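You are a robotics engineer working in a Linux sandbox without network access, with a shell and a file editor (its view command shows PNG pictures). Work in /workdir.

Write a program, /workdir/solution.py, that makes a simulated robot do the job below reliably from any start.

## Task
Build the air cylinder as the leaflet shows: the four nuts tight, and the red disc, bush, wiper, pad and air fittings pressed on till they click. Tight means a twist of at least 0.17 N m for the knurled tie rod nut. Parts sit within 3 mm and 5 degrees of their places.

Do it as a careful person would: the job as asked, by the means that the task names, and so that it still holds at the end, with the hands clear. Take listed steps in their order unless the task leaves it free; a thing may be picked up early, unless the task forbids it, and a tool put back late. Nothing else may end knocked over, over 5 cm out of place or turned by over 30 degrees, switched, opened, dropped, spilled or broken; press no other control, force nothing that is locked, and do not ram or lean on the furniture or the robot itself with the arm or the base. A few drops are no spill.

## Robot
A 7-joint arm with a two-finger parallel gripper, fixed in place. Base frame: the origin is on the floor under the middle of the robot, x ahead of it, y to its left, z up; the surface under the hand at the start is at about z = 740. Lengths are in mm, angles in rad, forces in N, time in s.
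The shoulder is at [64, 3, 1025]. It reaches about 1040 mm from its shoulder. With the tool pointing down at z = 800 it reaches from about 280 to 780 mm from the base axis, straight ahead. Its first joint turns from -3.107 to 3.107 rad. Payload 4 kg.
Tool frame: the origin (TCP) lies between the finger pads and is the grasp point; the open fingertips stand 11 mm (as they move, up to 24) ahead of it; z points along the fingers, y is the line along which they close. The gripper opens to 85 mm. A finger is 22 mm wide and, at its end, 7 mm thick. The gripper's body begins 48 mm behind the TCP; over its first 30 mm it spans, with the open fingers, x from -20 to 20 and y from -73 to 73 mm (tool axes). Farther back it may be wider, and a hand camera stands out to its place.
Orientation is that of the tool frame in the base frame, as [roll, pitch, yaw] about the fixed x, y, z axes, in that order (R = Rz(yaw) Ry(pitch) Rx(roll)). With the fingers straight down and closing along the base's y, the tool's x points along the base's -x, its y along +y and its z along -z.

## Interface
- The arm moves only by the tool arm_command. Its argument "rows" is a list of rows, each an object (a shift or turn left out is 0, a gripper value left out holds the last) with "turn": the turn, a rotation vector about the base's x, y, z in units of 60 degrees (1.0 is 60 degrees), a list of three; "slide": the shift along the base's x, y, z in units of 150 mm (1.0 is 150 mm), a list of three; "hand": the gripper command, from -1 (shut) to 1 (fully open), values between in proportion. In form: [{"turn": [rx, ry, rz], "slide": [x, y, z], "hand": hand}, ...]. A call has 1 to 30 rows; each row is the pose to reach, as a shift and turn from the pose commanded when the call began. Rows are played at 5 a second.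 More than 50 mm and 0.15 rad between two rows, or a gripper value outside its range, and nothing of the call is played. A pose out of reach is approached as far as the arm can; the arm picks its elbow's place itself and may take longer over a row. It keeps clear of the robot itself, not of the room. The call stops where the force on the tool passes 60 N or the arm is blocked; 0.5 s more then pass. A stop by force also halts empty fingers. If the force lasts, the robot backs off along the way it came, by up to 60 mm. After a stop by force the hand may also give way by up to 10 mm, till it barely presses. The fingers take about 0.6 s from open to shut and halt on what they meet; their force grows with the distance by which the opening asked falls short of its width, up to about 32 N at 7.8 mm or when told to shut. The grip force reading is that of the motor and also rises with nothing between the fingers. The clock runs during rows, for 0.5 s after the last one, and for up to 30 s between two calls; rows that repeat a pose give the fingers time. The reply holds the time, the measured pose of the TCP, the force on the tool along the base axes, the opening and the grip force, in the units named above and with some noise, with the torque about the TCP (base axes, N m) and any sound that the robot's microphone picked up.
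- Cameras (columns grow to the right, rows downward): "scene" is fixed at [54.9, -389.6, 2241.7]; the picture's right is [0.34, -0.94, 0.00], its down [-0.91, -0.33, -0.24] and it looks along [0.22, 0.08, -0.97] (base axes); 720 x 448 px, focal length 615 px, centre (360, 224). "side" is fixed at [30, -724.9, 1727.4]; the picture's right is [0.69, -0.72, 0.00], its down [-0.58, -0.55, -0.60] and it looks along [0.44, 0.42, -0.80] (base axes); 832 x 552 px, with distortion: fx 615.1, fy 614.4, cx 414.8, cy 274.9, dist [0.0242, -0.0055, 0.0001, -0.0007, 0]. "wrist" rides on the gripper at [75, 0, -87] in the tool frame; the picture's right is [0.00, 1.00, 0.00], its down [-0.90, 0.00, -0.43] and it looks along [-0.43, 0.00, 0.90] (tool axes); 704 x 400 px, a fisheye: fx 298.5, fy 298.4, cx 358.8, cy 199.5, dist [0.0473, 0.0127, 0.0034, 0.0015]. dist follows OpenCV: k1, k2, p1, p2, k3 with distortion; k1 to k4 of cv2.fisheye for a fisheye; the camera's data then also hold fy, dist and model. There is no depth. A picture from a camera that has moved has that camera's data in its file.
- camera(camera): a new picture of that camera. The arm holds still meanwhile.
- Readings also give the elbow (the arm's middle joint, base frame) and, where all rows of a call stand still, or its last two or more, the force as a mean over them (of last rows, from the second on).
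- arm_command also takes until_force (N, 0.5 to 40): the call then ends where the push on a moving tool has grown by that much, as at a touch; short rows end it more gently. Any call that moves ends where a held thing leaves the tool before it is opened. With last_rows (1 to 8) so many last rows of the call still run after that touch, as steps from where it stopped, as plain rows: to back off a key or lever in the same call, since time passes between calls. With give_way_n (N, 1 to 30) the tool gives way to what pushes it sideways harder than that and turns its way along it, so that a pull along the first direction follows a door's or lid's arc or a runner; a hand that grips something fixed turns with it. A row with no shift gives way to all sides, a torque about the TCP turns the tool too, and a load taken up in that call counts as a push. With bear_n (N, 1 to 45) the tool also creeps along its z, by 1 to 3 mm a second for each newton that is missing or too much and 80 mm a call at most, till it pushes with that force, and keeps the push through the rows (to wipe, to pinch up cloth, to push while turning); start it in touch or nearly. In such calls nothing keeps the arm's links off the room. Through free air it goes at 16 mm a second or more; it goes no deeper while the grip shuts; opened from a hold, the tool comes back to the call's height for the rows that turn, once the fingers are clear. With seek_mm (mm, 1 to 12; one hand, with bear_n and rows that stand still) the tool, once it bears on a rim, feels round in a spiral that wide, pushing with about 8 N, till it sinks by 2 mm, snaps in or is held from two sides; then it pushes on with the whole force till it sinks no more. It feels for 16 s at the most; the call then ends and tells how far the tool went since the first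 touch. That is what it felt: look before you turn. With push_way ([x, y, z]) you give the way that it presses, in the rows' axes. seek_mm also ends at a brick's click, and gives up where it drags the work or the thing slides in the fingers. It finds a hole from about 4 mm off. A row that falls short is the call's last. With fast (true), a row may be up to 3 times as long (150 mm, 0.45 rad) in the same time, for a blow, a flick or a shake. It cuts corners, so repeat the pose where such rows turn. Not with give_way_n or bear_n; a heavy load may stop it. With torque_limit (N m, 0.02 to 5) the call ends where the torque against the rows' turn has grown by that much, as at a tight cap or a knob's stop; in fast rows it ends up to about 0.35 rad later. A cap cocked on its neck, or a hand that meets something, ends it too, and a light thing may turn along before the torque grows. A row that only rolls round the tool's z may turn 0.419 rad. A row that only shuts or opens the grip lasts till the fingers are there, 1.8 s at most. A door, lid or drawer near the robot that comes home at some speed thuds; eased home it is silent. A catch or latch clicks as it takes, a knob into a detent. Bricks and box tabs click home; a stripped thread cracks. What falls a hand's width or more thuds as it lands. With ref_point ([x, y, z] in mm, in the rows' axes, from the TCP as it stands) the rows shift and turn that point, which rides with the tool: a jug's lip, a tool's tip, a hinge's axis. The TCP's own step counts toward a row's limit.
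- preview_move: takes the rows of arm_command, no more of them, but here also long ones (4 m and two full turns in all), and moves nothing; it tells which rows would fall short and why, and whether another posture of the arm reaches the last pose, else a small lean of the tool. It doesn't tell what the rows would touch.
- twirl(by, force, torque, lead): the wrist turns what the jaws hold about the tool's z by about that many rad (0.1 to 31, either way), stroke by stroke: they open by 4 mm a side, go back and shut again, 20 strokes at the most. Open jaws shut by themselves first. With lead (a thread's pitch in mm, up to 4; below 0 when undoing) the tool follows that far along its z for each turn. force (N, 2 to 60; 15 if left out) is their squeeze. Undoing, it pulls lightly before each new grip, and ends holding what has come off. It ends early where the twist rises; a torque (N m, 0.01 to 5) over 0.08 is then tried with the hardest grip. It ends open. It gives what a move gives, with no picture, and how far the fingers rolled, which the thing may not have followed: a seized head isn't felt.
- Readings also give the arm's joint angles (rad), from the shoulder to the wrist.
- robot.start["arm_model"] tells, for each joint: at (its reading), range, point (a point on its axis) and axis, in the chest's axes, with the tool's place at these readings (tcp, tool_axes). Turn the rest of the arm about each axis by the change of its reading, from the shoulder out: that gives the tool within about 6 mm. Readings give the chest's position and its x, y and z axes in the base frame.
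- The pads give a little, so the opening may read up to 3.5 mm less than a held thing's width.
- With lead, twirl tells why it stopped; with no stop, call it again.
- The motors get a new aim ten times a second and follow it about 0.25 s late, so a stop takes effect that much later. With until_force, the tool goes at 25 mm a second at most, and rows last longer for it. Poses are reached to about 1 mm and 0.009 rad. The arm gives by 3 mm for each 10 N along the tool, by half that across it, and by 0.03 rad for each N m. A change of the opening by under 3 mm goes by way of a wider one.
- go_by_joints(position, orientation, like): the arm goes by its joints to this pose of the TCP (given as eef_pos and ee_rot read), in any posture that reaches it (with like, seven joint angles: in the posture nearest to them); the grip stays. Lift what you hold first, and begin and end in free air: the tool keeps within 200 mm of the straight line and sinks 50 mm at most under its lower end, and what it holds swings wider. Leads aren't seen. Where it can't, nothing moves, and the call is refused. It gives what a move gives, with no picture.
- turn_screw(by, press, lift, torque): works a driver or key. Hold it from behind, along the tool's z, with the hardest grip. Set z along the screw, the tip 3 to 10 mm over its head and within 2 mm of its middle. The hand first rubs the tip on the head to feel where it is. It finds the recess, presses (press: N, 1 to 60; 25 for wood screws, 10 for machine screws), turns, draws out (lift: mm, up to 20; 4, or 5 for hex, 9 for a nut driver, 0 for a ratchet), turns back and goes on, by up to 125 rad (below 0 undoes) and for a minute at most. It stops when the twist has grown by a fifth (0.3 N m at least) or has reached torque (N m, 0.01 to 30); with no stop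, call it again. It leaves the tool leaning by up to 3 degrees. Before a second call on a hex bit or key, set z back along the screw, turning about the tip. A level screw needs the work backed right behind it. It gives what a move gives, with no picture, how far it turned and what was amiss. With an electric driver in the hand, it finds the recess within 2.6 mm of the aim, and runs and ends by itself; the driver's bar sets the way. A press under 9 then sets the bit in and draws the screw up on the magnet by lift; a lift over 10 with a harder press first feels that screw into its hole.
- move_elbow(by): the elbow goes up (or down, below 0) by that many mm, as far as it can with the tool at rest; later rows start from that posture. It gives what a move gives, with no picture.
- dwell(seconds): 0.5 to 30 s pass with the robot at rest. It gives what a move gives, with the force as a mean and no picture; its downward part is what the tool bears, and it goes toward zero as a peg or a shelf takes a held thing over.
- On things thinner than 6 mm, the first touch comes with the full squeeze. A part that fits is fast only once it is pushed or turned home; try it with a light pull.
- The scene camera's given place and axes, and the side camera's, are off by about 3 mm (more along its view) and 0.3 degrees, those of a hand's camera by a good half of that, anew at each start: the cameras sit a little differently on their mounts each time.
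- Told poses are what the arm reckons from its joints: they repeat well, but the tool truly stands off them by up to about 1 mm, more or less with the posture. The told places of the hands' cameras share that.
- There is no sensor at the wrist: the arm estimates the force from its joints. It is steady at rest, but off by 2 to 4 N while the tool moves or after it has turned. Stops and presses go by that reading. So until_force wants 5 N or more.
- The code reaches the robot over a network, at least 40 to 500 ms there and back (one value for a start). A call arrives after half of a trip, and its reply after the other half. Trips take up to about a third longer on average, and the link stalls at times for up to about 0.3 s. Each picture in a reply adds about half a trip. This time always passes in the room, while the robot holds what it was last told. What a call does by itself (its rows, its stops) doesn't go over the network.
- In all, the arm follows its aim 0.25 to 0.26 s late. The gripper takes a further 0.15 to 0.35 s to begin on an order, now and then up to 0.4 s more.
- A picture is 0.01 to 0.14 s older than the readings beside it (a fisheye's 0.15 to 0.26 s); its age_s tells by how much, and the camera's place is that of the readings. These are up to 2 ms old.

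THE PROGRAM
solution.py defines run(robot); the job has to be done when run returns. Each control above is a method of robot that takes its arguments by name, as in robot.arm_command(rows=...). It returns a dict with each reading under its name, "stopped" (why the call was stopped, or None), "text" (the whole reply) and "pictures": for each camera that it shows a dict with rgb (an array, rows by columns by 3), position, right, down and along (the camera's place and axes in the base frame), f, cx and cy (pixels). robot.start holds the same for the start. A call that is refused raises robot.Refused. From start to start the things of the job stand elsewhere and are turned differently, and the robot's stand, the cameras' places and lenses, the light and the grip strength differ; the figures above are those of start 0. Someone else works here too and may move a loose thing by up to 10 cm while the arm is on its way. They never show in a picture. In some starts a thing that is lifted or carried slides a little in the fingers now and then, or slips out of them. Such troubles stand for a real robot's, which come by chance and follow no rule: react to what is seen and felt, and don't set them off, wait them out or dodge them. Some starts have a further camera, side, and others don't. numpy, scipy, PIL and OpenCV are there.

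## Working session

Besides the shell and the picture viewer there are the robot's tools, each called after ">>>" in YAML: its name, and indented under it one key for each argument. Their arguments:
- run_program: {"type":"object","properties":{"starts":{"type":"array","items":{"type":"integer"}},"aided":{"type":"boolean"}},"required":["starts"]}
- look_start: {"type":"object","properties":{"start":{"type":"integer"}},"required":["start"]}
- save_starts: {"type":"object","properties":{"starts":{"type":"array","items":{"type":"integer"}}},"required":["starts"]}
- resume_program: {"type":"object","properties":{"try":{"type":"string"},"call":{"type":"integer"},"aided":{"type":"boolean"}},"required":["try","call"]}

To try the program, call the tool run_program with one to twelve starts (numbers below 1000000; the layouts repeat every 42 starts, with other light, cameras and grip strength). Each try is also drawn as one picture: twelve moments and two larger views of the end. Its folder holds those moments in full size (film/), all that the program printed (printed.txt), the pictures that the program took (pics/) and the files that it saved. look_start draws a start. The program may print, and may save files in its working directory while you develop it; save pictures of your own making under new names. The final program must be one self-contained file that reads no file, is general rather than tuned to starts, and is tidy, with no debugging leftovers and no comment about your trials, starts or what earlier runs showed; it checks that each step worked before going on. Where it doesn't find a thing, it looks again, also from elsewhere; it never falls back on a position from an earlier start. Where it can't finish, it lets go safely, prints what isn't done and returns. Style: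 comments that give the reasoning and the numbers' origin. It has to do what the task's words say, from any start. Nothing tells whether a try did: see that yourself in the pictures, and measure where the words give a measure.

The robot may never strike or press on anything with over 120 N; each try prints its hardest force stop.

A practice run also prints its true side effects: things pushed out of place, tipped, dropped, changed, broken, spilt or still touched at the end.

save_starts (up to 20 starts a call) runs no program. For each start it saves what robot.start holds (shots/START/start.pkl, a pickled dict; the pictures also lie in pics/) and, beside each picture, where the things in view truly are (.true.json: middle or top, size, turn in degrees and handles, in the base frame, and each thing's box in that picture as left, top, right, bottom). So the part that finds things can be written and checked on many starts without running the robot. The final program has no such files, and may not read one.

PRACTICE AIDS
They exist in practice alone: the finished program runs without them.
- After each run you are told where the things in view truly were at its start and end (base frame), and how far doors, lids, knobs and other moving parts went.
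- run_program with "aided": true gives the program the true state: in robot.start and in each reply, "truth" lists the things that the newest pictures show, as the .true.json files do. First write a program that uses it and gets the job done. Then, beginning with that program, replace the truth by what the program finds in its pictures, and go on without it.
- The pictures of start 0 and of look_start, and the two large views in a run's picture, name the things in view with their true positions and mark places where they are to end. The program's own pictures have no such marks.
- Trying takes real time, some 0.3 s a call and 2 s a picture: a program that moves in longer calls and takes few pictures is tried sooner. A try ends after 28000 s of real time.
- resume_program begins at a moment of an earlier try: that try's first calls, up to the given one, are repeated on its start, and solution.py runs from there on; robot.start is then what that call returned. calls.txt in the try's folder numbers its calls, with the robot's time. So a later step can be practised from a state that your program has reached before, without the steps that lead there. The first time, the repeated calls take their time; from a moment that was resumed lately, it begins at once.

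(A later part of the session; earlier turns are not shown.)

```bash
cd /workdir/dev; cat src/70_handler.py
```

```text
# ---------------------------------------------------------------------------------------------
# Looking round, picking up and putting down
# ---------------------------------------------------------------------------------------------

PLAY = 12.0  # the fingers open by so much more than a part's width


def pitch_of(held):
    """How far a held part's axis is turned from the hand's, about the closing line. Above 0,
    the camera is on the hand's lower side once the part is upright."""
    return np.arctan2(-held.axis[0], -held.axis[2])


def crowding(gap):
    """What it costs to pass things this closely. Fits are good to 2 mm, so more overlap is out."""
    return 0.25 * max(0, 7 - gap) + 6 * max(0, -gap) if gap > -2 else np.inf


class Handler(Arm):
    """The arm together with what it has seen. `shape` is the part in the fingers, if any, and
    `held` its pose in the tool's frame."""

    def __init__(self, robot):
        super().__init__(robot)
        self.mount = np.zeros(12)
        self.bench = self.shape = self.held = self.picked_at = self.lost_at = None
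        self.bad_grips = []

    def look(self):
        picture = self.call("camera", camera="wrist")["pictures"]["wrist"]
        return View(picture, self.tool, self.opening, self.mount)

    def overlook(self, bearing, radius, height=360):
        """The tool's pose from which the camera looks straight down on that place."""
        axes = hand_axes(bearing + np.pi / 2) @ rot([0, 0.445, 0])
        return Pose(self.polar(bearing, radius, BENCH + height) - axes @ CAMERA.pos, axes)

    def survey(self, radius):
        """Pictures along a half circle, 145 mm apart, so that every place shows in several."""
        views = []
        for bearing in np.radians(np.arange(-96, 97, 16)) * (1 if self.aim.pos[1] < 0 else -1):
            if self.bench:
                self.travel(self.made_safe(self.overlook(bearing, radius), hand_cloud(85)), 85)
            else:
                self.follow(self.arc(self.overlook(bearing, radius)), 85)
            views.append(self.look())
        return views

    def get_bearings(self):
        """Finds the fixture, calibrates the camera on it, and charts the bench and the parts."""
        bearing = self.bearing(self.tool.pos)
        self.straighten(Pose(self.polar(bearing, 400, BENCH + 360), hand_axes(bearing + np.pi / 2)))
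        for radius in (520, 440):
            views = self.survey(radius)
            self.mount[6:] = np.mean([view.offset for view in views], 0)
            chart = Chart(views, Pose([400, 0, BENCH]), (450, 800))
            score, fixture = chart.best(fixture_pattern, 130, 16, np.arange(-1.5, 1.51, 0.1))
            if score > 0.45:
                break
        else:
            raise Setback("the fixture was not found")
        yaws = self.bearing(fixture.pos) + vec(2.7, 1.4, 0, -1.4, -2.7)
        self.follow(self.arc(Pose(fixture.out(UP * 250), hand_axes(yaws[0]))))
        close = []
        for yaw in yaws:
            self.follow(self.arc(Pose(fixture.out(UP * 175), hand_axes(yaw))))
            close.append(self.look())
        fixture, self.mount, screws = calibrate(close, fixture, self.mount, False)
        if screws < 6:
            raise Setback("the fixture's screws were not found")
        # Pictures can't tell the bench's height from the camera's; the lug's top (32) is felt.
        on_lug = fixture * Pose([0, PORT + 7, 32 + tip_ahead(0)], hand_axes(np.pi / 2))
        self.follow(self.arc(on_lug.backed(120)), 0)
        self.move(on_lug.backed(12), 25)
        if self.touch(on_lug.backed(-8)):
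            fixture = fixture.shifted(UP * (self.tool.pos - on_lug.pos))
        self.move(on_lug.backed(120), 25)
        fixture, self.mount, _ = calibrate(close, fixture, self.mount, True)
        for view in views:
            view.remount(self.mount)
        self.bench = Bench(Pose(fixture.pos, rot(UP * heading(fixture.axes[:, 0]))), views)
        self.bench.tall.append(Solid(Pose(at_height(self.shoulder, BENCH)), [100], 0, 350))
        self.bench.take_stock(views)

    def cloud(self, opening):
        """Points of the hand and its load, which is taken as slid down to the fingertips."""
        if not self.shape:
            return hand_cloud(opening)
        slide = np.clip(self.shape.height - self.shape.tips - 12, 0, 15)
        return np.r_[hand_cloud(opening), self.held.out(self.shape.cloud - UP * slide)]

    def made_safe(self, pose, cloud):
        """The pose, drawn into the arm's reach and raised until the cloud is 15 mm clear."""
        solids = self.bench.obstacles()
        for _ in range(40):
            points, wrist = pose.out(cloud), self.wrist(pose)
            if self.posture(pose, 0.06) is None and abs(self.radius(wrist) - 450) > 60:
                pose = pose.shifted(10 * level(self.bearing(wrist)) * np.sign(450 - self.radius(wrist)))
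            elif min(gap_to(solids, points).min(), points[:, 2].min() - self.bench.z - 20) < 15:
                pose = pose.shifted(12 * UP)
            else:
                break
        return pose

    def travel(self, end, opening=None):
        """Goes over everything on the way, but no higher: a part that slips out falls less far."""
        cloud = np.r_[self.cloud(self.opening), hand_cloud(opening or self.opening)]
        way, low = [self.aim] + self.arc(end), min(self.aim.pos[2], end.pos[2])
        if self.shape:
            way[1:-1] = [Pose(at_height(pose.pos, low), pose.axes) for pose in way[1:-1]]
        way = [self.made_safe(pose, cloud) for pose in way]
        need = ndimage.maximum_filter1d([pose.pos[2] for pose in way], 3)
        hump = np.minimum(np.maximum.accumulate(need), np.maximum.accumulate(need[::-1])[::-1])
        way = [self.made_safe(Pose(at_height(pose.pos, z), pose.axes), cloud)
               for pose, z in zip(way, hump)]
        poses = [self.aim]
        for pose in way + [end]:
            if norm(pose.pos - poses[-1].pos) + norm(pose.turn_to(poses[-1])) > 1e-3:
                poses += self.line(pose, start=poses[-1])
        self.follow(poses[1:] or poses, opening)

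    def tidy_elbow(self, allowed=110):
        """The elbow drifts sideways as the arm swings round, which costs reach."""
        sideways = level(self.bearing(self.wrist(self.tool)) + np.pi / 2)
        if abs((self.elbow - self.shoulder) @ sideways) > allowed:
            bearing = self.bearing(self.tool.pos)
            pose = Pose(self.polar(bearing, 440, BENCH + 290), hand_axes(bearing))
            self.travel(pose)
            self.straighten(pose)

    def search_near(self, place, shape):
        """Looks round a place from three sides: on the head, on the base, and on the bench."""
        bench, views = self.bench, []
        bearing, radius = self.bearing(place), np.clip(self.radius(place), 380, 600)
        for side, out in ((-100, -50), (0, 70), (100, -50)):
            pose = self.overlook(bearing + side / radius, radius + out, 320)
            self.travel(self.made_safe(pose, hand_cloud(85)), 85)
            views.append(self.look())
        levels = [(bench.fixture.out(UP * height), (90, 110)) for height in (118, 32)
                  if norm(bench.fixture.into(place)[:2]) < 150]
        for centre, half in levels + [(at_height(place, bench.z), (240, 240))]:
            bench.screen(views, centre[2])
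            if bench.missing(shape):
                bench.find(bench.chart(views, centre, half), shape, least=0.7)

    def search_bench(self, radius, _):
        views = self.survey(radius)
        self.bench.screen(views, self.bench.z)
        self.bench.take_stock(views)

    def locate(self, shape):
        """A loose part of this shape. Where one is lost, looks where it was last, then over the
        whole bench, then round the fixture, then over the bench from nearer and from farther."""
        bench, near, wide = self.bench, self.search_near, self.search_bench
        if self.lost_at is not None or not bench.known(shape):
            for search, where in ((near, self.lost_at), (wide, 520), (near, bench.fixture.pos),
                                  (wide, 400), (wide, 600)):
                if where is not None and bench.missing(shape):
                    search(where, shape)
        self.lost_at = None
        if not bench.known(shape):
            raise Defeat(f"the {shape.name} is nowhere to be seen")
        return min(bench.known(shape), key=lambda item: (item.lying, norm(item.middle - self.tool.pos)))

    def hand_cost(self, tool, openings, solids, backs=(0,)):
        """The crowding of the hand at a pose and on its way there, or inf if it can't be there.
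        The fingertips may come right down to the bench, the rest of the hand should not."""
        cloud = np.concatenate([hand_cloud(opening) for opening in openings])
        points = np.array([tool.backed(back).out(cloud) for back in backs])
        heights = points[0, :, 2] - self.bench.z
        if heights.min() < -1 or any(self.posture(tool.backed(back)) is None for back in backs):
            return np.inf
        return crowding(min(gap_to(solids, points).min(), heights[cloud[:, 2] < -10].min() - 3))

    def raising(self, item, tool):
        """Tool poses that stand the lying rod up while its heavy foot stays on the bench."""
        foot, turn, poses = item.pose.out(UP * 16), swing(item.pose.axis, UP), []
        for share in np.linspace(0, 1, 20)[1:]:
            rod = item.pose.turned(turn * share, foot)
            lift = self.bench.floor(foot)[2] + 4 * share - rod.pos[2] - ROD.lowest(rod.axis)
            poses.append(tool.turned(turn * share, foot).shifted(UP * lift))
        return poses

    def plan_grip(self, item, misfit_of):
        """The best grip, if any: one that suits the fitting, else one that comes near it, with
        room for the hand, little lean, little turning, and unlike those that have failed."""
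        shape, choices = item.shape, []
        for lean in np.radians([0, *range(9, 64, 6)]):
            for tool in [*item.grips(lean), *item.grips(-lean)] if lean else item.grips(0.0):
                misfit = misfit_of(tool.inverse() * item.pose, 0.06)
                cost = (12 + 6 * misfit) * (misfit > 0) + lean + 0.3 * norm(self.aim.turn_to(tool))
                cost += 3 * sum(norm(bad.pos - tool.pos) < 8 and abs(bad.axes[:, 1] @ tool.axes[:, 1])
                                > 0.93 for bad in self.bad_grips)
                if shape is ROD and item.lying and misfit:  # only carried: it must balance
                    cost += 0.3 * abs(item.pose.into(tool.out(UP * 17))[2] - ROD.balance) + 7 * lean
                choices.append((cost, misfit, tool))
        best, solids = (np.inf, None), self.bench.obstacles(item)
        openings = shape.width, shape.width + PLAY
        for cost, misfit, tool in sorted(choices, key=lambda choice: choice[0]):
            if cost >= best[0]:
                break
            # Where there is room under a thin ring, the fingertips reach past it.
            for deeper in (2, 0) if shape.flat else (0,):
                grip = tool.backed(-deeper)
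                total = cost + 0.8 * (not deeper) + self.hand_cost(grip, openings, solids, (0, 25, 60))
                if shape is ROD and item.lying and not misfit and total < best[0]:
                    total += max(self.hand_cost(pose, openings[:1], solids)
                                 for pose in self.raising(item, grip)[::2])
                if total < best[0]:
                    best = total, grip
        return best[1]

    def make_room(self, item):
        """Takes the nearest neighbour of a part away, or else pushes the part itself."""
        def any_grip(*_):
            return 1.0
        cloud = item.pose.out(item.shape.cloud)
        gaps = {other: gap_to(other.solids, cloud).min() for other in self.bench.items}
        for other in sorted(gaps, key=gaps.get):
            if other is not item and gaps[other] < 35 and self.plan_grip(other, any_grip):
                self.pick(other, any_grip)
                return self.put_down()
        self.shove(item)
        self.miss(item, "can't be reached")

    def shove(self, item):
        """Pushes a part that the fingers can't get round toward the open, if there is a way."""
        bench, best = self.bench, (np.inf, None, None)
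        solids, cloud = bench.obstacles(item), item.pose.out(item.shape.cloud) + 3 * UP
        for way in heading(bench.fixture.axes[:, 0]) + np.arange(16) * np.pi / 8:
            push = level(way) * 70
            gaps = [gap_to(solids, cloud + push * share).min() for share in np.linspace(0, 1, 12)]
            if min(gaps) < min(gaps[0], 1) - 1.5 or not bench.open_mat(item.middle + push, 40):
                continue
            room = min(50, gap_to(solids, at_height(item.middle + push, bench.z + 4)))
            behind = item.middle + level(way) * (((cloud - item.middle) @ level(way)).min() - 11)
            for yaw in (way + np.pi / 2, way - np.pi / 2):
                for lean in [(x, y, 0) for x in (0, 0.5, -0.5) for y in (0, 0.5, -0.5)]:
                    start = Pose(at_height(behind, cloud[:, 2].min() + 8 * norm(lean)),
                                 hand_axes(yaw, lean)).backed(tip_ahead(0))
                    cost = norm(lean) - 0.05 * room + 0.01 * abs(self.radius(behind + push) - 480)
                    if cost < best[0]:
                        cost += max(self.hand_cost(start.shifted(push * share), [0], solids, (0, 45))
                                    for share in np.linspace(0, 1, 5))
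                    if cost < best[0]:
                        best = cost, start, push
        _, start, push = best
        log('NOTE shove', best[0], push)  # DEV
        if start:
            self.travel(start.backed(45), 0)
            self.touch(start)
            self.touch(self.aim.shifted(push), 8)
            self.touch(self.aim.backed(45), 10)

    def miss(self, item, why):
        self.bench.items.remove(item)
        self.lost_at = item.middle
        raise Setback(f"the {item.shape.name} {why}")

    def close_in(self, item, misfit_of):
        """Looks at a part from afar and from just before the grip; gives it and the grip."""
        shape, views, pose = item.shape, [], None
        for _ in range(7):
            grip = self.plan_grip(item, misfit_of)
            if grip is None:
                self.make_room(item)
                raise Setback(f"the {shape.name} is hemmed in")
            near = grip.backed(14 + (shape.width if item.lying else shape.height - shape.tips))
            slack = max(1, len(views) - 2)  # some parts' fits keep wavering a little
            if views and (norm(pose.turn_to(near)) < 0.15 * slack
                          and norm(near.pos - pose.pos) < 6 * slack):
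                return item, grip
            pose = near if views else self.made_safe(near.backed(70), hand_cloud(shape.width + PLAY))
            if views and norm(self.aim.turn_to(pose)) < 0.3:
                self.move(pose, 30)
            else:
                self.travel(pose, shape.width + PLAY)
            views.append(self.look())
            self.bench.screen(views[-1:], item.middle[2])
            seen = self.bench.recheck(item, views)
            if seen is None:
                self.bench.refuted.append(item)
                self.miss(item, "is not where it was")
            item, views = seen, list(seen.views)
        self.miss(item, "can't be made out")

    def pick(self, item, misfit_of):
        item, grip = self.close_in(item, misfit_of)
        shape, before = item.shape, self.aim
        trouble = self.touch(grip) and norm(grip.pos - self.tool.pos) > 2.5
        if not trouble:
            # Well short of the width gives the full force, and the fingers don't snap shut on a
            # slip. On a lying part the pads may cover its widest band.
            self.set_opening(shape.width - 14)
            trouble = not shape.width - 3.5 < self.opening < 2 * shape.radius + 2.5
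        if trouble:
            self.bad_grips.append(grip)
            self.set_opening(shape.width + PLAY)
            self.move(before)
            self.miss(item, "could not be got between the fingers")
        self.bench.items.remove(item)
        self.shape, self.held = shape, squeezed(shape, self.tool.inverse() * item.pose)
        self.picked_at = item.middle
        log('HELD', shape.name, self.held.pos, 'pitch %.3f' % pitch_of(self.held))  # DEV
        if shape is ROD and item.lying and not misfit_of(self.held):
            self.follow(self.raising(item, self.aim))
        else:
            self.move(self.aim.backed(30), 15)

    def check_hold(self):
        """Measures the held part's pose anew. It may be where it was gripped, have slid down, or
        have turned as well. The freer a fit, the better it scores by chance, so it must win by
        more. The rod's long outline leaves little to chance."""
        shape, view, tool = self.shape, self.look(), self.tool
        pose, pads = tool * self.held, tool.out(UP * (tip_ahead(shape.width) - 3))
        drops = -np.outer(np.arange(-6, shape.height - shape.tips), UP)
        turned = [pose.turned(tool.axes[:, 1] * pitch, pads)
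                  for pitch in np.arange(-6, 7) * min(0.08, 2.5 / shape.height)]
        anywhere = np.concatenate([drops[::2] + x * tool.axes[:, 0] for x in range(-8, 9)])
        fits = []
        for guesses, shifts, spread, tilt, lead in (([pose], drops[6:7], (1, 0.3, 0.3), 0.004, 0),
                                                    ([pose], drops[8:], (0.3, 0.3, 2), 0.004, 0.12),
                                                    (turned, anywhere, (4, 0.3, 4), 0.1, 0.3)):
            guess = best_guess(shape, guesses, shifts, [view], True)
            fit = refine(shape, guess, [view], spread, tilt, (2.5, 1.5), tool.axes)
            score = likeness(shape, fit, [view], cluttered=True)[0]
            fits.append((score - lead * (0.25 if shape is ROD else 1), tool.inverse() * fit))
        log('  hold', shape.name, *['| %s %.2f s=%.2f' % ((p.pos - self.held.pos).round(1), pitch_of(p) - pitch_of(self.held), s) for s, p in fits], 'NOTE' * int(np.argmax([s for s, _ in fits])))  # DEV
        score, held = max(fits, key=lambda fit: fit[0])
        if score < 0.25:
            self.put_down()
            raise Setback(f"the {shape.name} hangs askew in the fingers")
        self.held = held

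    def ways_down(self):
        """(cost, lean of the hand) for putting the held part down, the best first. Let go at half
        the slant that would topple it, it comes to stand; else it is laid on its side."""
        shape, pitch = self.shape, pitch_of(self.held)
        toppling = np.arctan2(shape.bands[0][1], shape.balance)
        lying = np.arccos(shape.attitudes()[:2][-1][2])
        leans = np.clip([pitch, pitch - np.sign(pitch) * lying, *np.linspace(-1, 1, 13)], -1, 1)
        slants = abs(pitch - leans)
        return sorted(zip(np.where(slants < toppling / 2, 10 * slants / toppling,
                                   12 + 10 * abs(slants - lying)), leans))

    def free_place(self):
        """A tool pose that has the held part on free mat, within easy reach and away from the
        bench's edge. A part that is laid down lies crosswise, as suits a leaning grip."""
        bench, shape, solids = self.bench, self.shape, self.bench.obstacles()
        spots = bench.fixture.out([(x, y, 0) for x in range(-240, 400, 20) for y in range(-600, 600, 20)])
        room = np.minimum(gap_to(solids, spots + 4 * UP), gap_to(bench.tall, spots + 90 * UP) - 20)
        cost = (np.maximum(0, shape.radius + 60 - room) + 0.03 * norm(spots - self.tool.pos)
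                + np.maximum(0, abs(self.radius(spots) - 470) - 120 * np.cos(pitch_of(self.held)) ** 2)
                + 30 * ~bench.open_mat(spots, 130) + 1e3 * ~bench.open_mat(spots, 50 + shape.radius))
        best = np.inf, None
        for way_cost, lean in self.ways_down():
            for k in np.argsort(cost)[:60:4] if way_cost < best[0] else []:
                for yaw in np.arange(12) * np.pi / 6:
                    axes = hand_axes(yaw, [0, lean, 0])
                    part = shape.resting(spots[k], axes @ self.held.axis)
                    tool = Pose(part.pos - axes @ self.held.pos, axes)
                    tips = tool.out([(x, 0, tip_ahead(shape.width)) for x in (-11, 11)])
                    tool = tool.shifted(UP * max(0, bench.z - tips[:, 2].min()))
                    total = (way_cost + 0.05 * cost[k] + 0.3 * norm(self.aim.turn_to(tool))
                             + 3 * abs(part.axis @ level(self.bearing(spots[k]))))
                    if total < best[0]:
                        total += self.hand_cost(tool, [shape.width + PLAY], solids, (0, 60))
                        total += crowding(gap_to(solids, (tool * self.held).out(shape.cloud)).min() - 15)
                    if total < best[0]:
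                        best = total, tool
        if best[1] is None:
            raise Defeat(f"there is no room to put the {shape.name} down")
        return best[1]

    def put_down(self):
        place = self.free_place()
        self.travel(place.shifted(UP * 35))
        self.touch(place.shifted(-UP * 6))
        shape = self.shape
        self.bench.items.append(Item(shape, self.bench.nearest_rest(shape, self.tool * self.held), []))
        self.let_go()
        self.move(self.aim.backed(shape.height - shape.tips + 15), 25)

    def let_go(self):
        self.set_opening(self.shape.width + PLAY - 2)
        self.shape = self.held = None


def squeezed(shape, held):
    """A part's pose in the hand once the flat pads have centred and squared it. A round part's
    y is laid along the closing line."""
    point = held.out(UP * (shape.tips + shape.grip[1]) / 2)
    held = held.turned(swing(held.axis, held.axis * [1, 0, 1]), point).shifted([0, -point[1], 0])
    if (shape.flat or shape is BARREL) and held.axis[2] > 0:  # these fit either way up
        held = held.turned(vec(0, np.pi, 0), held.out(UP * shape.height / 2))
    if shape.round:
        held.axes = rot([0, np.arctan2(held.axis[0], held.axis[2]), 0])
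    return held
```

```bash
cd /workdir/dev; cat src/80_builder.py
```

```text
# ---------------------------------------------------------------------------------------------
# Building the cylinder
# ---------------------------------------------------------------------------------------------

class Step:
    """One part's way into the cylinder. Heights are those of its foot over the bench: hover is
    clear of all that it must pass, at entry the fit gets close, at release it is let go, and at
    seat it is home. Parts that go deep down the rod are let go where the palm nearly meets the
    rod's end, and slide the rest."""

    def __init__(self, shape, hover, entry, release, seat, spot=(0, 0), pitches=(-0.1, 0.1),
                 swerve=0):
        self.shape, self.spot, self.pitches, self.swerve = shape, spot, pitches, swerve
        self.hover, self.entry, self.release, self.seat = hover, entry, release, seat

    def misfit(self, held, margin=0.0):
        """0 if the part can be fitted as it is held, else the more, the worse the grip."""
        pitch = pitch_of(held)
        if self.shape is HEAD and held.axes[0, 1] < -0.5:
            return 0.1  # the camera would end toward the robot, where the last joint stops
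        if self.shape is ROD and held.into(UP * 17)[2] < ROD.tips - 3:
            return 1.0  # held so low, the hand would meet the tie rods
        return max(0, self.pitches[0] + margin - pitch, pitch + margin - self.pitches[1])


# The leaflet's order. The rod's end is at 164, its shoulder at 149, the tie rods' ends at 131.
INSIDE = [Step(SEAL, 140, 42, 33, 32), Step(ROD, 128, 42, 27, 27, pitches=(-1.2, 1.2)),
          Step(BLUE, 174, 100, 96, 48), Step(BROWN, 174, 100, 96, 56), Step(RED, 174, 149, 96, 62),
          Step(YELLOW, 174, 149, 95, 70), Step(BARREL, 174, 70, 45, 36), Step(HEAD, 174, 123, 94, 94)]
NUTS = [Step(NUT, 140, 131, 125, 118, spot) for spot in TIE_RODS]
# These are let go 4 mm short and then pressed home: the jolt of a click in a stiff grip can spring
# the part below. The base's port is beside the head, so that fitting comes in aslant from outside.
OUTSIDE = [Step(BUSH, 174, 149, 118, 114), Step(WIPER, 174, 149, 142, 138),
           Step(PAD, 174, 164, 155, 151), Step(FITTING, 130, 118, 112, 109, (0, -PORT), (-0.65, 0.65)),
           Step(FITTING, 70, 32, 26, 23, (0, PORT), (0.28, 0.7), 25)]
CLICKING = (RED, BUSH, WIPER, PAD, FITTING)
SET_DOWN = (SEAL, ROD, HEAD, NUT)  # these are lowered until they are felt to rest


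class Builder(Handler):
    """`way_out` is the place to which the hand goes back from its work on the cylinder."""

    def __init__(self, robot):
        super().__init__(robot)
        self.way_out = None
        self.jobs = [(action, step) for action, steps in (
            (self.fit, INSIDE + NUTS), (self.tighten, NUTS), (self.retighten, NUTS),
            (self.fit, OUTSIDE)) for step in steps]

    def build(self):
        while self.jobs:
            self.insist(*self.jobs[0])
            self.jobs.pop(0)

    def insist(self, action, step):
        """Tries an action until it works, putting right what each setback leaves."""
        for attempt in range(10):
            try:
                if attempt:
                    self.recover(step)
                return action(step)
            except Setback as setback:
                log('SETBACK', setback)  # DEV
                reason = str(setback)
        raise Defeat(reason)

    def recover(self, step):
        """Finds out whether the part is still held. If it fell over its place, it may be on."""
        self.set_opening(self.opening_asked)
        if self.shape and self.opening < self.shape.width - 6:
            here = self.tool.out(self.held.pos)
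            back = self.picked_at - here  # a slip is told up to a second late
            self.lost_at = here + unit(back) * min(norm(back) / 2, 140) * (self.way_out is None)
            self.withdraw()
            if norm(self.place(step, 0).into(here)[:2]) < 30 and self.inspect(step, 0.45):
                self.lost_at = None
                self.note_built(step)

    def note_built(self, step):
        self.bench.built[step] = Item(step.shape, self.place(step, step.seat), [])

    def fit(self, step):
        """Puts a part in and sees to it that it is home. The click tells that, or the height at
        which it was felt to stop; what has slid or been screwed down is looked at."""
        shape = step.shape
        if step not in self.bench.built:
            self.fetch(step)
            self.insert(step)
            self.note_built(step)
            if shape is NUT:
                self.run_down(step, step.release)
            self.withdraw()
            if shape in (SEAL, ROD, HEAD):
                return
            if shape in CLICKING:
                self.press_home(step, 0)
        for attempt in range(8):
            self.withdraw()
            if shape in CLICKING and self.clicked():
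                return
            off = self.inspect(step, 0.25)
            if off is None and not shape.bore:  # what is threaded on the rod can't have got away
                self.lost_at = self.bench.built.pop(step).middle
                raise Setback(f"the {shape.name} has fallen off")
            if shape not in CLICKING and (off is None or is_home(off)):
                return
            if shape in (BLUE, BROWN):
                self.coax_ring(step, off, attempt % 2 == 1)
            elif shape is NUT:
                self.reach_nut(step, step.seat + off.pos[2])
                self.run_down(step, step.seat + off.pos[2])
            else:
                self.press_home(step, attempt + 1)
        raise Setback(f"the {shape.name} does not go home")

    def fetch(self, step):
        """Gets the part into the fingers as the step needs it. One that is far off or lies on its
        side is first moved to a handier place."""
        for _ in range(5):
            if not self.shape:
                self.tidy_elbow()
                self.pick(self.locate(step.shape), step.misfit)
            if not step.misfit(self.held):
                return
            self.put_down()
        raise Setback(f"no fitting grip was found on the {step.shape.name}")

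    def place(self, step, height):
        """The part's pose on its way in. The head's lug points away from the base's."""
        return self.bench.fixture * Pose([*step.spot, height], rot(-UP * np.pi / 2))

    def choose_yaw(self, step):
        """The hand's yaw for putting a part in: square to the fixture, between the tie rods."""
        if not step.shape.round:
            return 0

        def cost(yaw):
            tool = self.carrying(step, step.release, yaw)
            reach = self.posture(self.carrying(step, step.hover, yaw)) is not None
            return (self.hand_cost(tool, [step.shape.width + PLAY], self.bench.solids(), (0, 30))
                    + 0.1 * self.turning(tool) if reach else np.inf)
        yaws = heading(self.bench.fixture.axes[:, 0]) + np.pi / 2 * np.arange(-1, 3)
        yaw = min(yaws, key=cost)
        if cost(yaw) == np.inf:
            self.put_down()
            raise Setback(f"the {step.shape.name} can't be put in as it is held")
        return yaw

    def carrying(self, step, height, yaw):
        """The tool's pose that has the held part upright at this height over its place."""
        place = self.place(step, height)
        tool = place * self.held.inverse()
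        return tool.turned(UP * (yaw - yaw_and_lean(tool.axes)[0]) * step.shape.round, place.pos)

    def foot(self):
        return self.tool.out(self.held.pos)[2] - self.bench.z

    def insert(self, step):
        """Lowers the held part into its place. Where it meets a rim, the hand feels round."""
        yaw = self.choose_yaw(step)
        aside = self.bench.fixture.axes[:, 1] * step.swerve
        self.way_out, self.sounds = None, ""
        self.travel(self.carrying(step, step.hover, yaw).shifted(aside))
        self.check_hold()
        if step.misfit(self.held):
            raise Setback(f"the {step.shape.name} has turned in the fingers")
        self.way_out = self.aim.pos
        self.move(self.carrying(step, step.hover - 3, yaw).shifted(aside))
        above = self.carrying(step, step.entry + 3, yaw)
        if not self.touch(above):
            self.settle(above)
        goal = self.carrying(step, step.release - 5 * (step.shape in SET_DOWN), yaw)
        self.touch(goal, step=3)
        radius, deepest = 0, np.inf
        while radius < 5:
            log('  foot %.1f' % self.foot(), self.place(step, 0).into(self.tool.out(self.held.pos))[:2])  # DEV
            if self.opening < step.shape.width - 6:
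                raise Setback(f"the {step.shape.name} slipped out of the fingers")
            if "snap" in self.sounds or self.foot() < step.release + 2.5:
                return
            radius = 1.2 if self.foot() < deepest - 2 else radius + 0.7
            deepest = min(deepest, self.foot())
            self.rub(goal.pos, radius)
            self.touch(Pose(at_height(self.aim.pos, goal.pos[2]), goal.axes), step=3)
        self.move(self.carrying(step, max(self.foot(), step.entry) + 5, yaw), 10)
        self.back_out()
        self.put_down()  # a new grip may be truer
        raise Setback(f"the {step.shape.name} does not go in")

    def back_out(self):
        if self.way_out is not None:
            self.move(Pose(self.way_out, self.aim.axes), 25)
            self.way_out = None

    def withdraw(self):
        if self.shape:
            self.let_go()
        self.back_out()

    def reach_nut(self, step, foot):
        self.tidy_elbow()
        pos = self.place(step, foot + NUT.tips + tip_ahead(NUT.width)).pos
        pose = Pose(pos, hand_axes(self.bearing(pos) + 2.6))
        self.travel(pose.backed(25), NUT.width + 8)
        self.way_out = self.aim.pos
        if self.touch(pose):
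            self.withdraw()
            raise Setback("the fingers did not get round a nut")

    def run_down(self, step, foot):
        """Spins a nut down until it just meets the head. Tightened alone, it would tilt the head.
        The strokes use nearly all of the last joint's range; the thread's pitch is 1.25 mm."""
        pos, yaw = self.aim.pos, self.coordinates(self.aim)[3]
        first, last = self.bearing(pos) + vec(2.85, -2.85)
        sink = 1.25 / (2 * np.pi)
        left = (min(foot, step.release) - step.seat) / sink
        self.shape = self.held = None
        while left > 0.3:
            self.set_opening(NUT.width - 10)
            if self.opening < NUT.width - 4:
                self.set_opening(NUT.width + 7)
                break
            turn = np.clip(yaw - last, 0, left)
            self.spin([Pose(pos - UP * sink * a, hand_axes(yaw - a))
                       for a in np.linspace(0, turn, int(turn / 0.42) + 2)[1:]])
            pos, yaw, left = pos - UP * sink * turn, yaw - turn, left - turn
            self.set_opening(NUT.width + 7)
            if left > 0.3:
                back = min(first - yaw, left)
                self.spin([Pose(pos, hand_axes(yaw + a))
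                           for a in np.linspace(0, back, int(back / 0.42) + 2)[1:]])
                yaw += back

    def spin(self, poses):
        if not self.play(poses + poses[-1:], fast=True):
            raise Setback(f"the wrist did not get round ({self.stopped})")

    def tighten(self, step):
        """Turns a nut until the wrist feels 0.19 N m. A weak grip slips at little more, and may
        do so before that is felt; three goes are more than the thread has left."""
        for _ in range(3):
            self.reach_nut(step, step.seat)
            self.twirl(by=7, force=60, torque=0.19, lead=1.25)
            tight = "rose to the torque" in self.stopped
            self.withdraw()
            if tight:
                return
        print("A nut is down and was turned with the hardest grip, but its twist was not felt.")

    def retighten(self, step):
        """Each nut takes some load off those before it, so all are gone over again, with the
        hardest grip, until the fingers slip on the knurl."""
        self.reach_nut(step, step.seat)
        self.set_opening(0)
        gripped = abs(self.opening - NUT.width) < 3.5
        self.play(self.line(self.aim.turned(-1.2 * UP, self.aim.pos)))
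        self.set_opening(NUT.width + 8)
        self.withdraw()
        if not gripped:
            raise Setback("the fingers did not get hold of a nut")

    def fingertips(self, step):
        """The poses, and the opening, with which the fingertips rest on a part that is home. They
        stand astride the rod. Deep down they lean out over a tie rod, so that the palm passes
        the rod's end; at the base's port they lean away from the head."""
        shape, poses = step.shape, []
        opening = max(21, 2 * shape.bore - 2) if shape.bore else 0
        ways, lean, out = np.arange(4) * np.pi / 2, 0, 0
        if shape in (RED, YELLOW):
            ways, lean, out, opening = ways + np.pi / 4, 0.5, 11, 22
        elif step.swerve:
            ways, lean, out = [np.pi / 2], 0.4, 3
        for way in ways:
            for side in (1, -1) if lean else (1,):
                axes = hand_axes(way + np.pi * (side < 0), [0, side * lean, 0])
                top = vec(*step.spot, step.seat + shape.height) + out * level(way)
                corner = axes @ [11 * side * bool(lean), 0, tip_ahead(opening)]
                poses.append(self.bench.fixture * Pose(top - corner, axes))
        poses = [p for p in poses if all(self.posture(p.backed(b)) is not None for b in (0, 90))]
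        return sorted(poses, key=self.turning), opening

    def press_home(self, step, attempt):
        """Presses on a part from above, harder and harder if a click is to come."""
        poses, opening = self.fingertips(step)
        if not poses:
            raise Defeat(f"the {step.shape.name} is out of reach for pressing")
        pose = poses[attempt % len(poses)]
        self.travel(pose.backed(45), opening)
        self.settle(pose.backed(45))
        self.way_out = self.aim.pos
        self.touch(pose.shifted(UP * 4))
        for force in (8, 14, 24) if step.shape in CLICKING else (8,):
            self.touch(pose.shifted(-UP * 0.7 * force), force, 2)  # the arm gives 0.6 mm per N
            log('  pressed', force, (self.tool.pos - pose.pos))  # DEV
            if self.clicked():
                break
        self.play([pose.shifted(UP * 4)])

    def clicked(self):
        return self.sounds.rfind("snap") > self.sounds.rfind("pop")

    def seen_on_cylinder(self, step, views, least):
        """The part's pose relative to its seat, or None if it isn't on the cylinder."""
        shape, seat = step.shape, self.place(step, step.seat)
        top = step.seat + shape.height
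        posts = [(spot, 4.5, 131) for spot in TIE_RODS] + [((0, 0), 8.5, 164)] * (step.seat > 32)
        for view in views:
            for spot, radius, end in posts:
                if end > top:
                    view.hide(self.bench.fixture.out(np.r_[circle(radius, top, spot)[0],
                                                           circle(radius, end, spot)[0]]))
        guess = best_guess(shape, [seat], np.outer(np.arange(step.hover - step.seat), UP), views, True)
        if shape in (BLUE, BROWN):
            tilted = [seat.turned(level(a + np.pi / 2) * tilt, seat.pos).shifted(level(a) * out)
                      for a in np.arange(12) * np.pi / 6 for tilt, out in ((0.3, 1.5), (0.35, 4), (0, 5))]
            guess = best_guess(shape, [guess] + tilted, np.outer(range(0, 13, 2), UP), views, True)
            pose = refine(shape, guess, views, (3, 3, 3), 0.1)
        else:
            pose = refine(shape, guess, views, (0.5, 0.5, 5), 0.02)
        score = likeness(shape, pose, views, cluttered=True)[0]
        log('  seen', shape.name, len(views), seat.into(pose.pos), 'tilt %.1f' % np.degrees(angle_between(pose.axis, UP)), 's %.2f' % score)  # DEV
        return pose.shifted(-seat.pos) if score > least else None

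    def inspect(self, step, least):
        """Looks for the part on the cylinder; unless it is plainly home, from two sides."""
        views = [self.look()]
        off = self.seen_on_cylinder(step, views, least)
        if off is None or not is_home(off):
            yaw = self.coordinates(self.aim)[3]
            yaw -= np.pi / 2 * np.sign(yaw - self.bearing(self.aim.pos))
            self.travel(Pose(self.place(step, 215).pos, hand_axes(yaw)), 70)
            off = self.seen_on_cylinder(step, views + [self.look()], least)
        return off

    def leaning_tips(self, side, radius, height, edge):
        """The pose for reaching down beside the rod from the fixture's +y or -y side: the shut
        fingers lean so that the palm passes the rod's end. It puts the tips' lowest edge (-1) or
        their innermost (1) at that radius and height."""
        axes = hand_axes(0, [-0.64 * side, 0, 0])
        point = axes @ [0, 7 * side * edge, tip_ahead(0)]
        return self.bench.fixture * Pose(vec(0, side * radius, height) - point, axes)

    def coax_ring(self, step, off, press):
        """A ring that falls onto the piston's hub may hang there askew. The rod is turned so that
        the side that juts out faces a gap between the tie rods, and that side is pushed in;
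        or else the high side opposite is pressed down."""
        shape, fixture = step.shape, self.bench.fixture
        way = fixture.axes.T @ (off.out(UP * shape.height / 2) + 6 * off.axis)
        side = np.sign(way[1])
        turn = wrap(side * np.pi / 2 - heading(way))
        if abs(turn) > 0.25:
            grip = fixture * Pose(UP * 158, hand_axes(-turn))
            self.travel(grip.backed(45), ROD.width + PLAY)
            self.touch(grip)
            self.set_opening(ROD.width - 5)
            self.move(grip.turned(UP * turn, grip.pos))
            self.set_opening(ROD.width + PLAY)
            self.move(self.aim.backed(45))
        if press:
            end = self.leaning_tips(-side, 20, step.seat + shape.height - 2, -1)
            start = end.shifted(UP * 24)
        else:
            rim = off.out(UP * shape.height / 2)[2] - shape.radius * norm(off.axis[:2])
            end = self.leaning_tips(side, shape.radius - 1.5, step.seat + max(rim, 3), 1)
            start = end.shifted(fixture.axes[:, 1] * side * 12)
        self.travel(start.backed(50), 0)
        self.move(start.backed(10), 20)
        self.touch(start)
        self.touch(end)
        self.follow(self.line(start) + self.line(start.backed(50), start=start))
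        self.travel(fixture * Pose(UP * 205, hand_axes(0)), 70)

    def stand_back(self):
        """Puts down whatever is still held, if need be on the spot, and takes the hand clear."""
        try:
            if self.shape:
                self.back_out()
                self.put_down()
        except (Setback, Defeat):
            self.way_out = self.aim.pos
            self.touch(Pose(at_height(self.aim.pos, self.bench.z), self.aim.axes))
        self.withdraw()
        bearing = self.bearing(self.tool.pos)
        self.travel(Pose(self.polar(bearing, 400, BENCH + 340), hand_axes(bearing)), 85)


def is_home(off):
    return norm(off.pos[:2]) < 2 and off.pos[2] < 3 and angle_between(off.axis, UP) < 0.18


def run(robot):
    builder = Builder(robot)
    try:
        builder.get_bearings()
        builder.build()
    except (Setback, Defeat) as trouble:
        print(f"Stopped: {trouble}.")
        left = Counter(f"{action.__name__} {step.shape.name}" for action, step in builder.jobs)
        print("Not done: " + ", ".join(f"{job} ({count})" for job, count in left.items()) + ".")
    try:
        if builder.bench:
            builder.stand_back()
    except (Setback, Defeat) as trouble:
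        print(f"The hand could not be taken clear: {trouble}.")
```

```bash
cd /workdir/dev; cat devlog.py; cat x6.py; echo ------; cat x5.py; echo -----; cat x4.py; echo; F=1 W=190 ./lf 034_start23 'JOB.*wiper' 'JOB.*fitting' | tail -50
```

```text
# dev-only logging
import builtins, pickle, time as _time
np.set_printoptions(precision=2,suppress=True,linewidth=200)
_log=open('log.txt','w')
def log(*a): builtins.print(*a,file=_log,flush=True)
_STD=('time_s','eef_pos','ee_rot','contact_force','torque','opening','grip_force','joint angles','elbow','chest','joints allow','mean force')
_call=Arm.call; NCALL=[0]; CUR=[None]
def _logged(self,control,**k):
    r=_call(self,control,**k); NCALL[0]+=1
    if control!='camera':
        y,l=yaw_and_lean(self.tool.axes)
        log('  #%d'%NCALL[0],control if control!='arm_command' else len(k['rows']),' '.join('%s=%s'%(a[:5],b) for a,b in k.items() if a not in('rows','like','position','orientation','push_way')),r['eef_pos'],'y%.2f l%.2f %.2f'%(y,l[0],l[1]),'F',r['contact_force'],'o',r['opening'],r['grip_force'],'el %d'%((self.elbow-self.shoulder)@level(self.bearing(self.wrist(self.tool))+np.pi/2)),'t',r['time_s'],r['stopped'] or '',[l for l in r['text'].split('\n') if not l.startswith(_STD) and l!=r['stopped']] or '')
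    else:
        from PIL import Image
        log('  #%d pic'%NCALL[0])
        p=dict(r['pictures'][k['camera']]); p['pose']=(self.tool.pos,self.tool.axes,self.opening); p['truth']=r.get('truth'); p['mount']=self.mount.copy()
        p['held']=self.shape and (self.shape.name,self.held.pos,self.held.axes); p['fixture']=self.bench and (self.bench.fixture.pos,self.bench.fixture.axes); p['step']=CUR[0] and (INSIDE+NUTS+OUTSIDE).index(CUR[0])
        Image.fromarray(p.pop('rgb')).save('p%04d.png'%NCALL[0],compress_level=1); pickle.dump(p,open('p%04d.pkl'%NCALL[0],'wb'))
        ts=[t for t in r.get('truth') or [] if CUR[0] and CUR[0].shape.name in t['name']]
        if ts:
            t=min(ts,key=lambda t:norm((t['centre']-self.tool.pos)[:2]))
            log('    TRUTH',t['centre'],'fix',self.bench.fixture.into(np.array(t['centre']))[:2].round(1),'foot',t['foot_top_z'][0]-740,'tilt',t['tilt'],'yaw',t['yaw'])
    return r
Arm.call=_logged
STEPS=INSIDE+NUTS+OUTSIDE
def _state(b):
    P=lambda p:p and (p.pos,p.axes)
    S=lambda s:(P(s.pose),s.half)
    return dict(mount=b.mount,fixture=P(b.bench.fixture),leaflet=P(b.bench.leaflet),mat=b.bench.mat,low=[S(s) for s in b.bench.low],tall=[S(s) for s in b.bench.tall],items=[(i.shape.name,P(i.pose)) for i in b.bench.items],opening=b.opening_asked,to_do=[0]*len(b.jobs))
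def _restore(b,d):
    if isinstance(d,str): d=pickle.load(open(d,'rb'))
    P=lambda p:p and Pose(*p)
    S=lambda s:Solid(P(s[0]),s[1][:-1],-s[1][-1],s[1][-1]); N={s.name:s for s in PARTS}
    b.mount,b.opening_asked=d['mount'],d['opening']; e=b.bench=Bench.__new__(Bench)
    e.fixture,e.leaflet,e.mat=P(d['fixture']),P(d['leaflet']),d['mat']; e.z=e.fixture.pos[2]; e.low=[S(s) for s in d['low']]; e.tall=[S(s) for s in d['tall'][:6]]
    e.items=[Item(N[k],P(p),[]) for k,p in d['items']]; e.built={}; e.refuted=[]; e.first_items=[]; e.first_views=[]
    while len(b.jobs)>len(d['to_do'])+4*('left' in d and len(d['to_do'])>5): b.note_built(b.jobs.pop(0)[1])
_insist=Builder.insist; _T0=_time.time()
def _ins(self,action,step):
    CUR[0]=step; n=25-len(self.jobs); pickle.dump(_state(self),open('state%02d.pkl'%n,'wb')); log('JOB',n,action.__name__,step.shape.name,'after call',NCALL[0],'real %.0f'%(_time.time()-_T0))
    return _insist(self,action,step)
Builder.insist=_ins
_ch=Handler.check_hold; OFFS=[(1.5,1,0),(-1.5,1,0),(0,-2,0),(1,0,0),(0,1.5,0)]*3
def _c(s): _ch(s); s.held=s.held.shifted(vec(*OFFS.pop(0)))
Handler.check_hold=_c
Builder.get_bearings=lambda B:_restore(B,'/workdir/runs/030_start23/state20.pkl')
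------
def run(robot):
    B=Builder(robot); _restore(B,'/workdir/runs/030_start23/state20.pkl')
    def T(tag):
        r=B.call('camera',camera='wrist')
        log('NOTE',tag,[(t['name'][-7:],t['centre'][2]) for t in r['truth'] if any(k in t['name'] for k in('bush','wiper','pad','fitt','n rod'))])
    def steps(s,top):
        pose,o=B.fingertips(s,1); B.travel(pose.backed(50),o); B.way_out=B.aim.pos; B.sounds=''
        B.touch(pose.shifted(UP*5)); F=[]
        for k in range(25):
            B.sounds=''; B.play([B.aim.shifted(-UP*1.15)]*3); r=B.call('dwell',seconds=0.5)
            F.append('%.1f:%.0f%s'%(B.tool.pos[2]-pose.pos[2],r['contact_force'][2],B.sounds))
            if r['contact_force'][2]>top: break
        log('NOTE press',s.shape.name,' '.join(F),'o',B.opening); B.sounds=''
        B.play(B.line(pose.shifted(UP*8),5)); log('NOTE after',B.sounds); B.withdraw(); T('pressed')
    for s in OUTSIDE:
        CUR[0]=s; seat=s.seat
        B.fetch(s); s.release=seat+4; s.seat=0; B.insert(s); s.seat=seat; B.note_built(s); B.withdraw(); T('dropped '+B.sounds)
        steps(s,40)
-----
def run(robot):
    B=Builder(robot); _restore(B,'/workdir/runs/030_start23/state21.pkl'); s=OUTSIDE[1]; CUR[0]=s
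    def T(tag):
        r=B.call('camera',camera='wrist')
        log('NOTE',tag,[(t['name'],t['centre'][2]) for t in r['truth'] if 'bush' in t['name'] or 'wiper' in t['name']])
    def pull(st,n):
        B.sounds=''; p=B.bench.fixture*Pose(UP*(st.seat+st.shape.tips+tip_ahead(28)+.5),hand_axes(np.pi/2))
        B.travel(p.backed(40),40); B.touch(p); B.set_opening(14)
        z=B.tool.pos[2]; F=[]
        for k in range(n):
            B.play([B.aim.shifted(UP*1.2)]*3); r=B.call('dwell',seconds=0.5); F.append((float(round(B.tool.pos[2]-z,1)),r['contact_force'][2]))
            if 'pop' in B.sounds: break
        log('NOTE pull',st.shape.name,F,B.sounds); T('pulled'); B.touch(p); B.set_opening(40); B.move(p.backed(40))
    pull(OUTSIDE[0],2)
    B.fetch(s); s.release=142; s.seat=130; B.insert(s); s.seat=138; B.note_built(s); B.withdraw(); T('dropped')
    B.press_home(s,1); B.withdraw(); pull(s,2); pull(s,10)
    B.press_home(s,1); B.withdraw(); pull(s,2)

 #35 4 until=6 [510.0, -99.3, 911.9] y1.58 l0.00 0.01 F [1.5, 0.3, -0.7] o 27.2 30.8 t 1140.6 stopped in row 4: FORCE 
 foot 147.6 [0.89 0.8 ]
 #36 10 until=11 [509.8, -99.4, 911.6] y1.58 l-0.01 0.01 F [1.1, -0.9, 4.3] o 27.2 30.8 t 1143.5 
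 #37 1 [509.2, -99.1, 912.0] y1.57 l-0.01 0.01 F [0.8, -1.7, 1.2] o 27.2 30.6 t 1144.6 
 #38 2 until=6 [509.3, -100.0, 906.4] y1.57 l-0.00 -0.00 F [1.2, -2.0, 0.6] o 27.2 30.6 t 1145.8 
 foot 142.1 [1.43 0.23]
 #39 2 [509.1, -98.2, 906.3] y1.57 l-0.00 -0.00 F [1.0, -0.4, -0.5] o 37.2 0.0 t 1147.5 
 #40 3 [509.5, -98.9, 938.9] y1.57 l-0.00 -0.00 F [-0.3, -0.5, -1.3] o 37.2 0.0 t 1149.0 
 #41 3 [510.2, -100.1, 955.0] y1.57 l0.00 0.00 F [-0.1, 0.6, -1.1] o 21.2 0.1 t 1150.5 
 #42 2 [510.0, -99.9, 957.0] y1.58 l0.00 0.00 F [0.0, 0.6, -1.1] o 21.2 0.1 t 1151.7 
 #43 9 until=6 [509.8, -99.5, 913.5] y1.58 l0.00 0.00 F [-0.6, -0.6, 1.4] o 21.2 0.0 t 1154.4 
 #44 5 until=8 [510.3, -99.6, 910.1] y1.58 l0.00 0.00 F [0.0, 0.1, 0.8] o 21.2 0.1 t 1156.4 stopped in row 5: FORCE ['heard: snap']
 pressed 8 [0.15 0.09 0.11]
 #45 1 [509.8, -99.7, 913.9] y1.57 l-0.00 -0.01 F [0.2, 0.3, 1.1] o 21.2 0.1 t 1157.5 
 #46 3 [510.2, -100.3, 957.1] y1.57 l-0.00 -0.01 F [1.4, -0.2, -1.5] o 21.2 0.1 t 1158.9 
JOB 22 fit pressure pad after call 46 real 61
 #47 10 [354.7, 111.8, 869.8] y1.57 l0.00 0.00 F [0.8, 0.7, 0.2] o 52.5 0.1 t 1162.5 
 TRUTH [356.0, 112.0, 752.0] fix [-153.6 212.1] foot 0.0 tilt 0 yaw -161.0
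 recheck pressure pad 1 [355.94 112.18 751.9 ] moved [0.27 0.76 0. ] tilt 0.0 s 0.88 False
 #49 4 [355.9, 112.0, 800.2] y1.57 l0.00 0.00 F [-0.4, 0.0, -0.2] o 52.5 0.0 t 1165.6 
 TRUTH [356.0, 112.0, 752.0] fix [-153.6 212.1] foot 0.0 tilt 0 yaw -161.0
 recheck pressure pad 2 [355.89 112.33 751.89] moved [-0.04 0.15 -0.01] tilt 0.0 s 0.89 False
 #51 6 until=6 [356.3, 113.0, 774.3] y1.57 l0.00 0.00 F [0.5, 1.2, 0.2] o 52.5 0.1 t 1169.0 
 #52 2 [356.1, 113.1, 774.2] y1.57 l0.00 0.00 F [0.5, 1.4, 0.7] o 39.5 30.8 t 1170.7 
HELD pressure pad [-0.7 0. 34.31] pitch 0.002
 #53 3 [356.1, 113.0, 804.0] y1.57 l0.00 -0.00 F [-1.0, -0.2, -0.3] o 39.5 30.9 t 1172.2 
 #54 14 [510.7, -98.7, 948.3] y1.58 l-0.00 0.00 F [-0.2, 0.4, 0.0] o 39.5 30.2 t 1176.2 
 TRUTH [511.0, -100.0, 926.0] fix [ 0.9 -0.3] foot 174.0 tilt 0 yaw -161.0
 hold pressure pad | [0.1 0. 0.1] 0.00 s=0.79 | [-0. 0.1 0.3] -0.00 s=0.67 | [-2.1 0.1 2.4] -0.04 s=0.50 
 #56 2 [512.3, -99.2, 945.4] y1.58 l-0.00 0.00 F [-1.1, 0.7, -0.2] o 39.5 30.9 t 1178.2 
 #57 1 until=6 [512.2, -99.3, 941.1] y1.58 l-0.00 0.00 F [0.9, 0.1, -0.5] o 39.5 30.9 t 1179.3 
 #58 5 until=6 [512.0, -98.8, 937.5] y1.58 l-0.00 0.00 F [-0.1, -0.9, 0.6] o 39.5 31.0 t 1181.0 stopped in row 4: FORCE 
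 foot 163.2 [-0.22 -0.04]
 #59 10 until=11 [511.0, -98.9, 936.2] y1.57 l-0.00 0.00 F [-1.6, 1.2, 2.6] o 39.5 30.8 t 1183.8 
 #60 1 [510.8, -98.8, 936.2] y1.57 l-0.00 0.00 F [-0.1, -1.3, -1.0] o 39.5 30.2 t 1184.9 
 #61 3 until=6 [511.0, -98.8, 936.4] y1.57 l-0.00 0.00 F [-1.5, 2.7, 1.5] o 39.5 31.1 t 1186.3 stopped in row 3: FORCE 
 foot 162.1 [-0.26 -0.97]
 #62 10 until=11 [511.9, -98.9, 932.8] y1.57 l0.01 -0.00 F [-5.1, 1.1, 0.0] o 39.5 30.7 t 1189.2 ['heard: pop']
 #63 1 [511.9, -99.1, 932.5] y1.57 l0.01 -0.00 F [-2.8, -0.5, -0.2] o 39.5 30.9 t 1190.3 
 #64 2 until=6 [511.7, -99.2, 928.7] y1.57 l0.00 0.00 F [-1.5, 0.8, -0.5] o 39.5 30.8 t 1191.5 
 foot 154.4 [ 0.17 -0.45]
 #65 2 [512.2, -99.4, 929.4] y1.57 l0.00 0.00 F [0.6, 0.4, 0.8] o 50.0 0.0 t 1193.2 
 #66 2 [510.8, -98.7, 948.1] y1.57 l0.00 0.00 F [0.1, 0.2, -0.4] o 50.0 0.1 t 1194.5 
 #67 3 [510.2, -100.0, 983.5] y1.57 l-0.00 0.00 F [1.0, 0.7, 0.5] o 0.0 25.3 t 1196.0 
 #68 9 until=6 [510.4, -99.8, 942.9] y1.57 l0.00 0.00 F [-0.5, 1.2, -0.2] o 0.0 25.0 t 1198.7 
 #69 5 until=8 [510.5, -99.6, 939.1] y1.57 l-0.00 0.00 F [-0.5, -0.7, 1.5] o 0.0 21.2 t 1200.6 stopped in row 5: FORCE ['heard: snap']
 pressed 8 [0.35 0.09 0.16]
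 #70 1 [510.0, -99.6, 942.9] y1.57 l-0.00 0.00 F [0.7, -1.5, 0.4] o 0.0 25.2 t 1201.7 
 #71 3 [509.4, -100.0, 983.2] y1.57 l-0.00 0.00 F [0.2, -1.3, -0.9] o 0.0 24.9 t 1203.1 
JOB 23 fit air fitting after call 71 real 101
```

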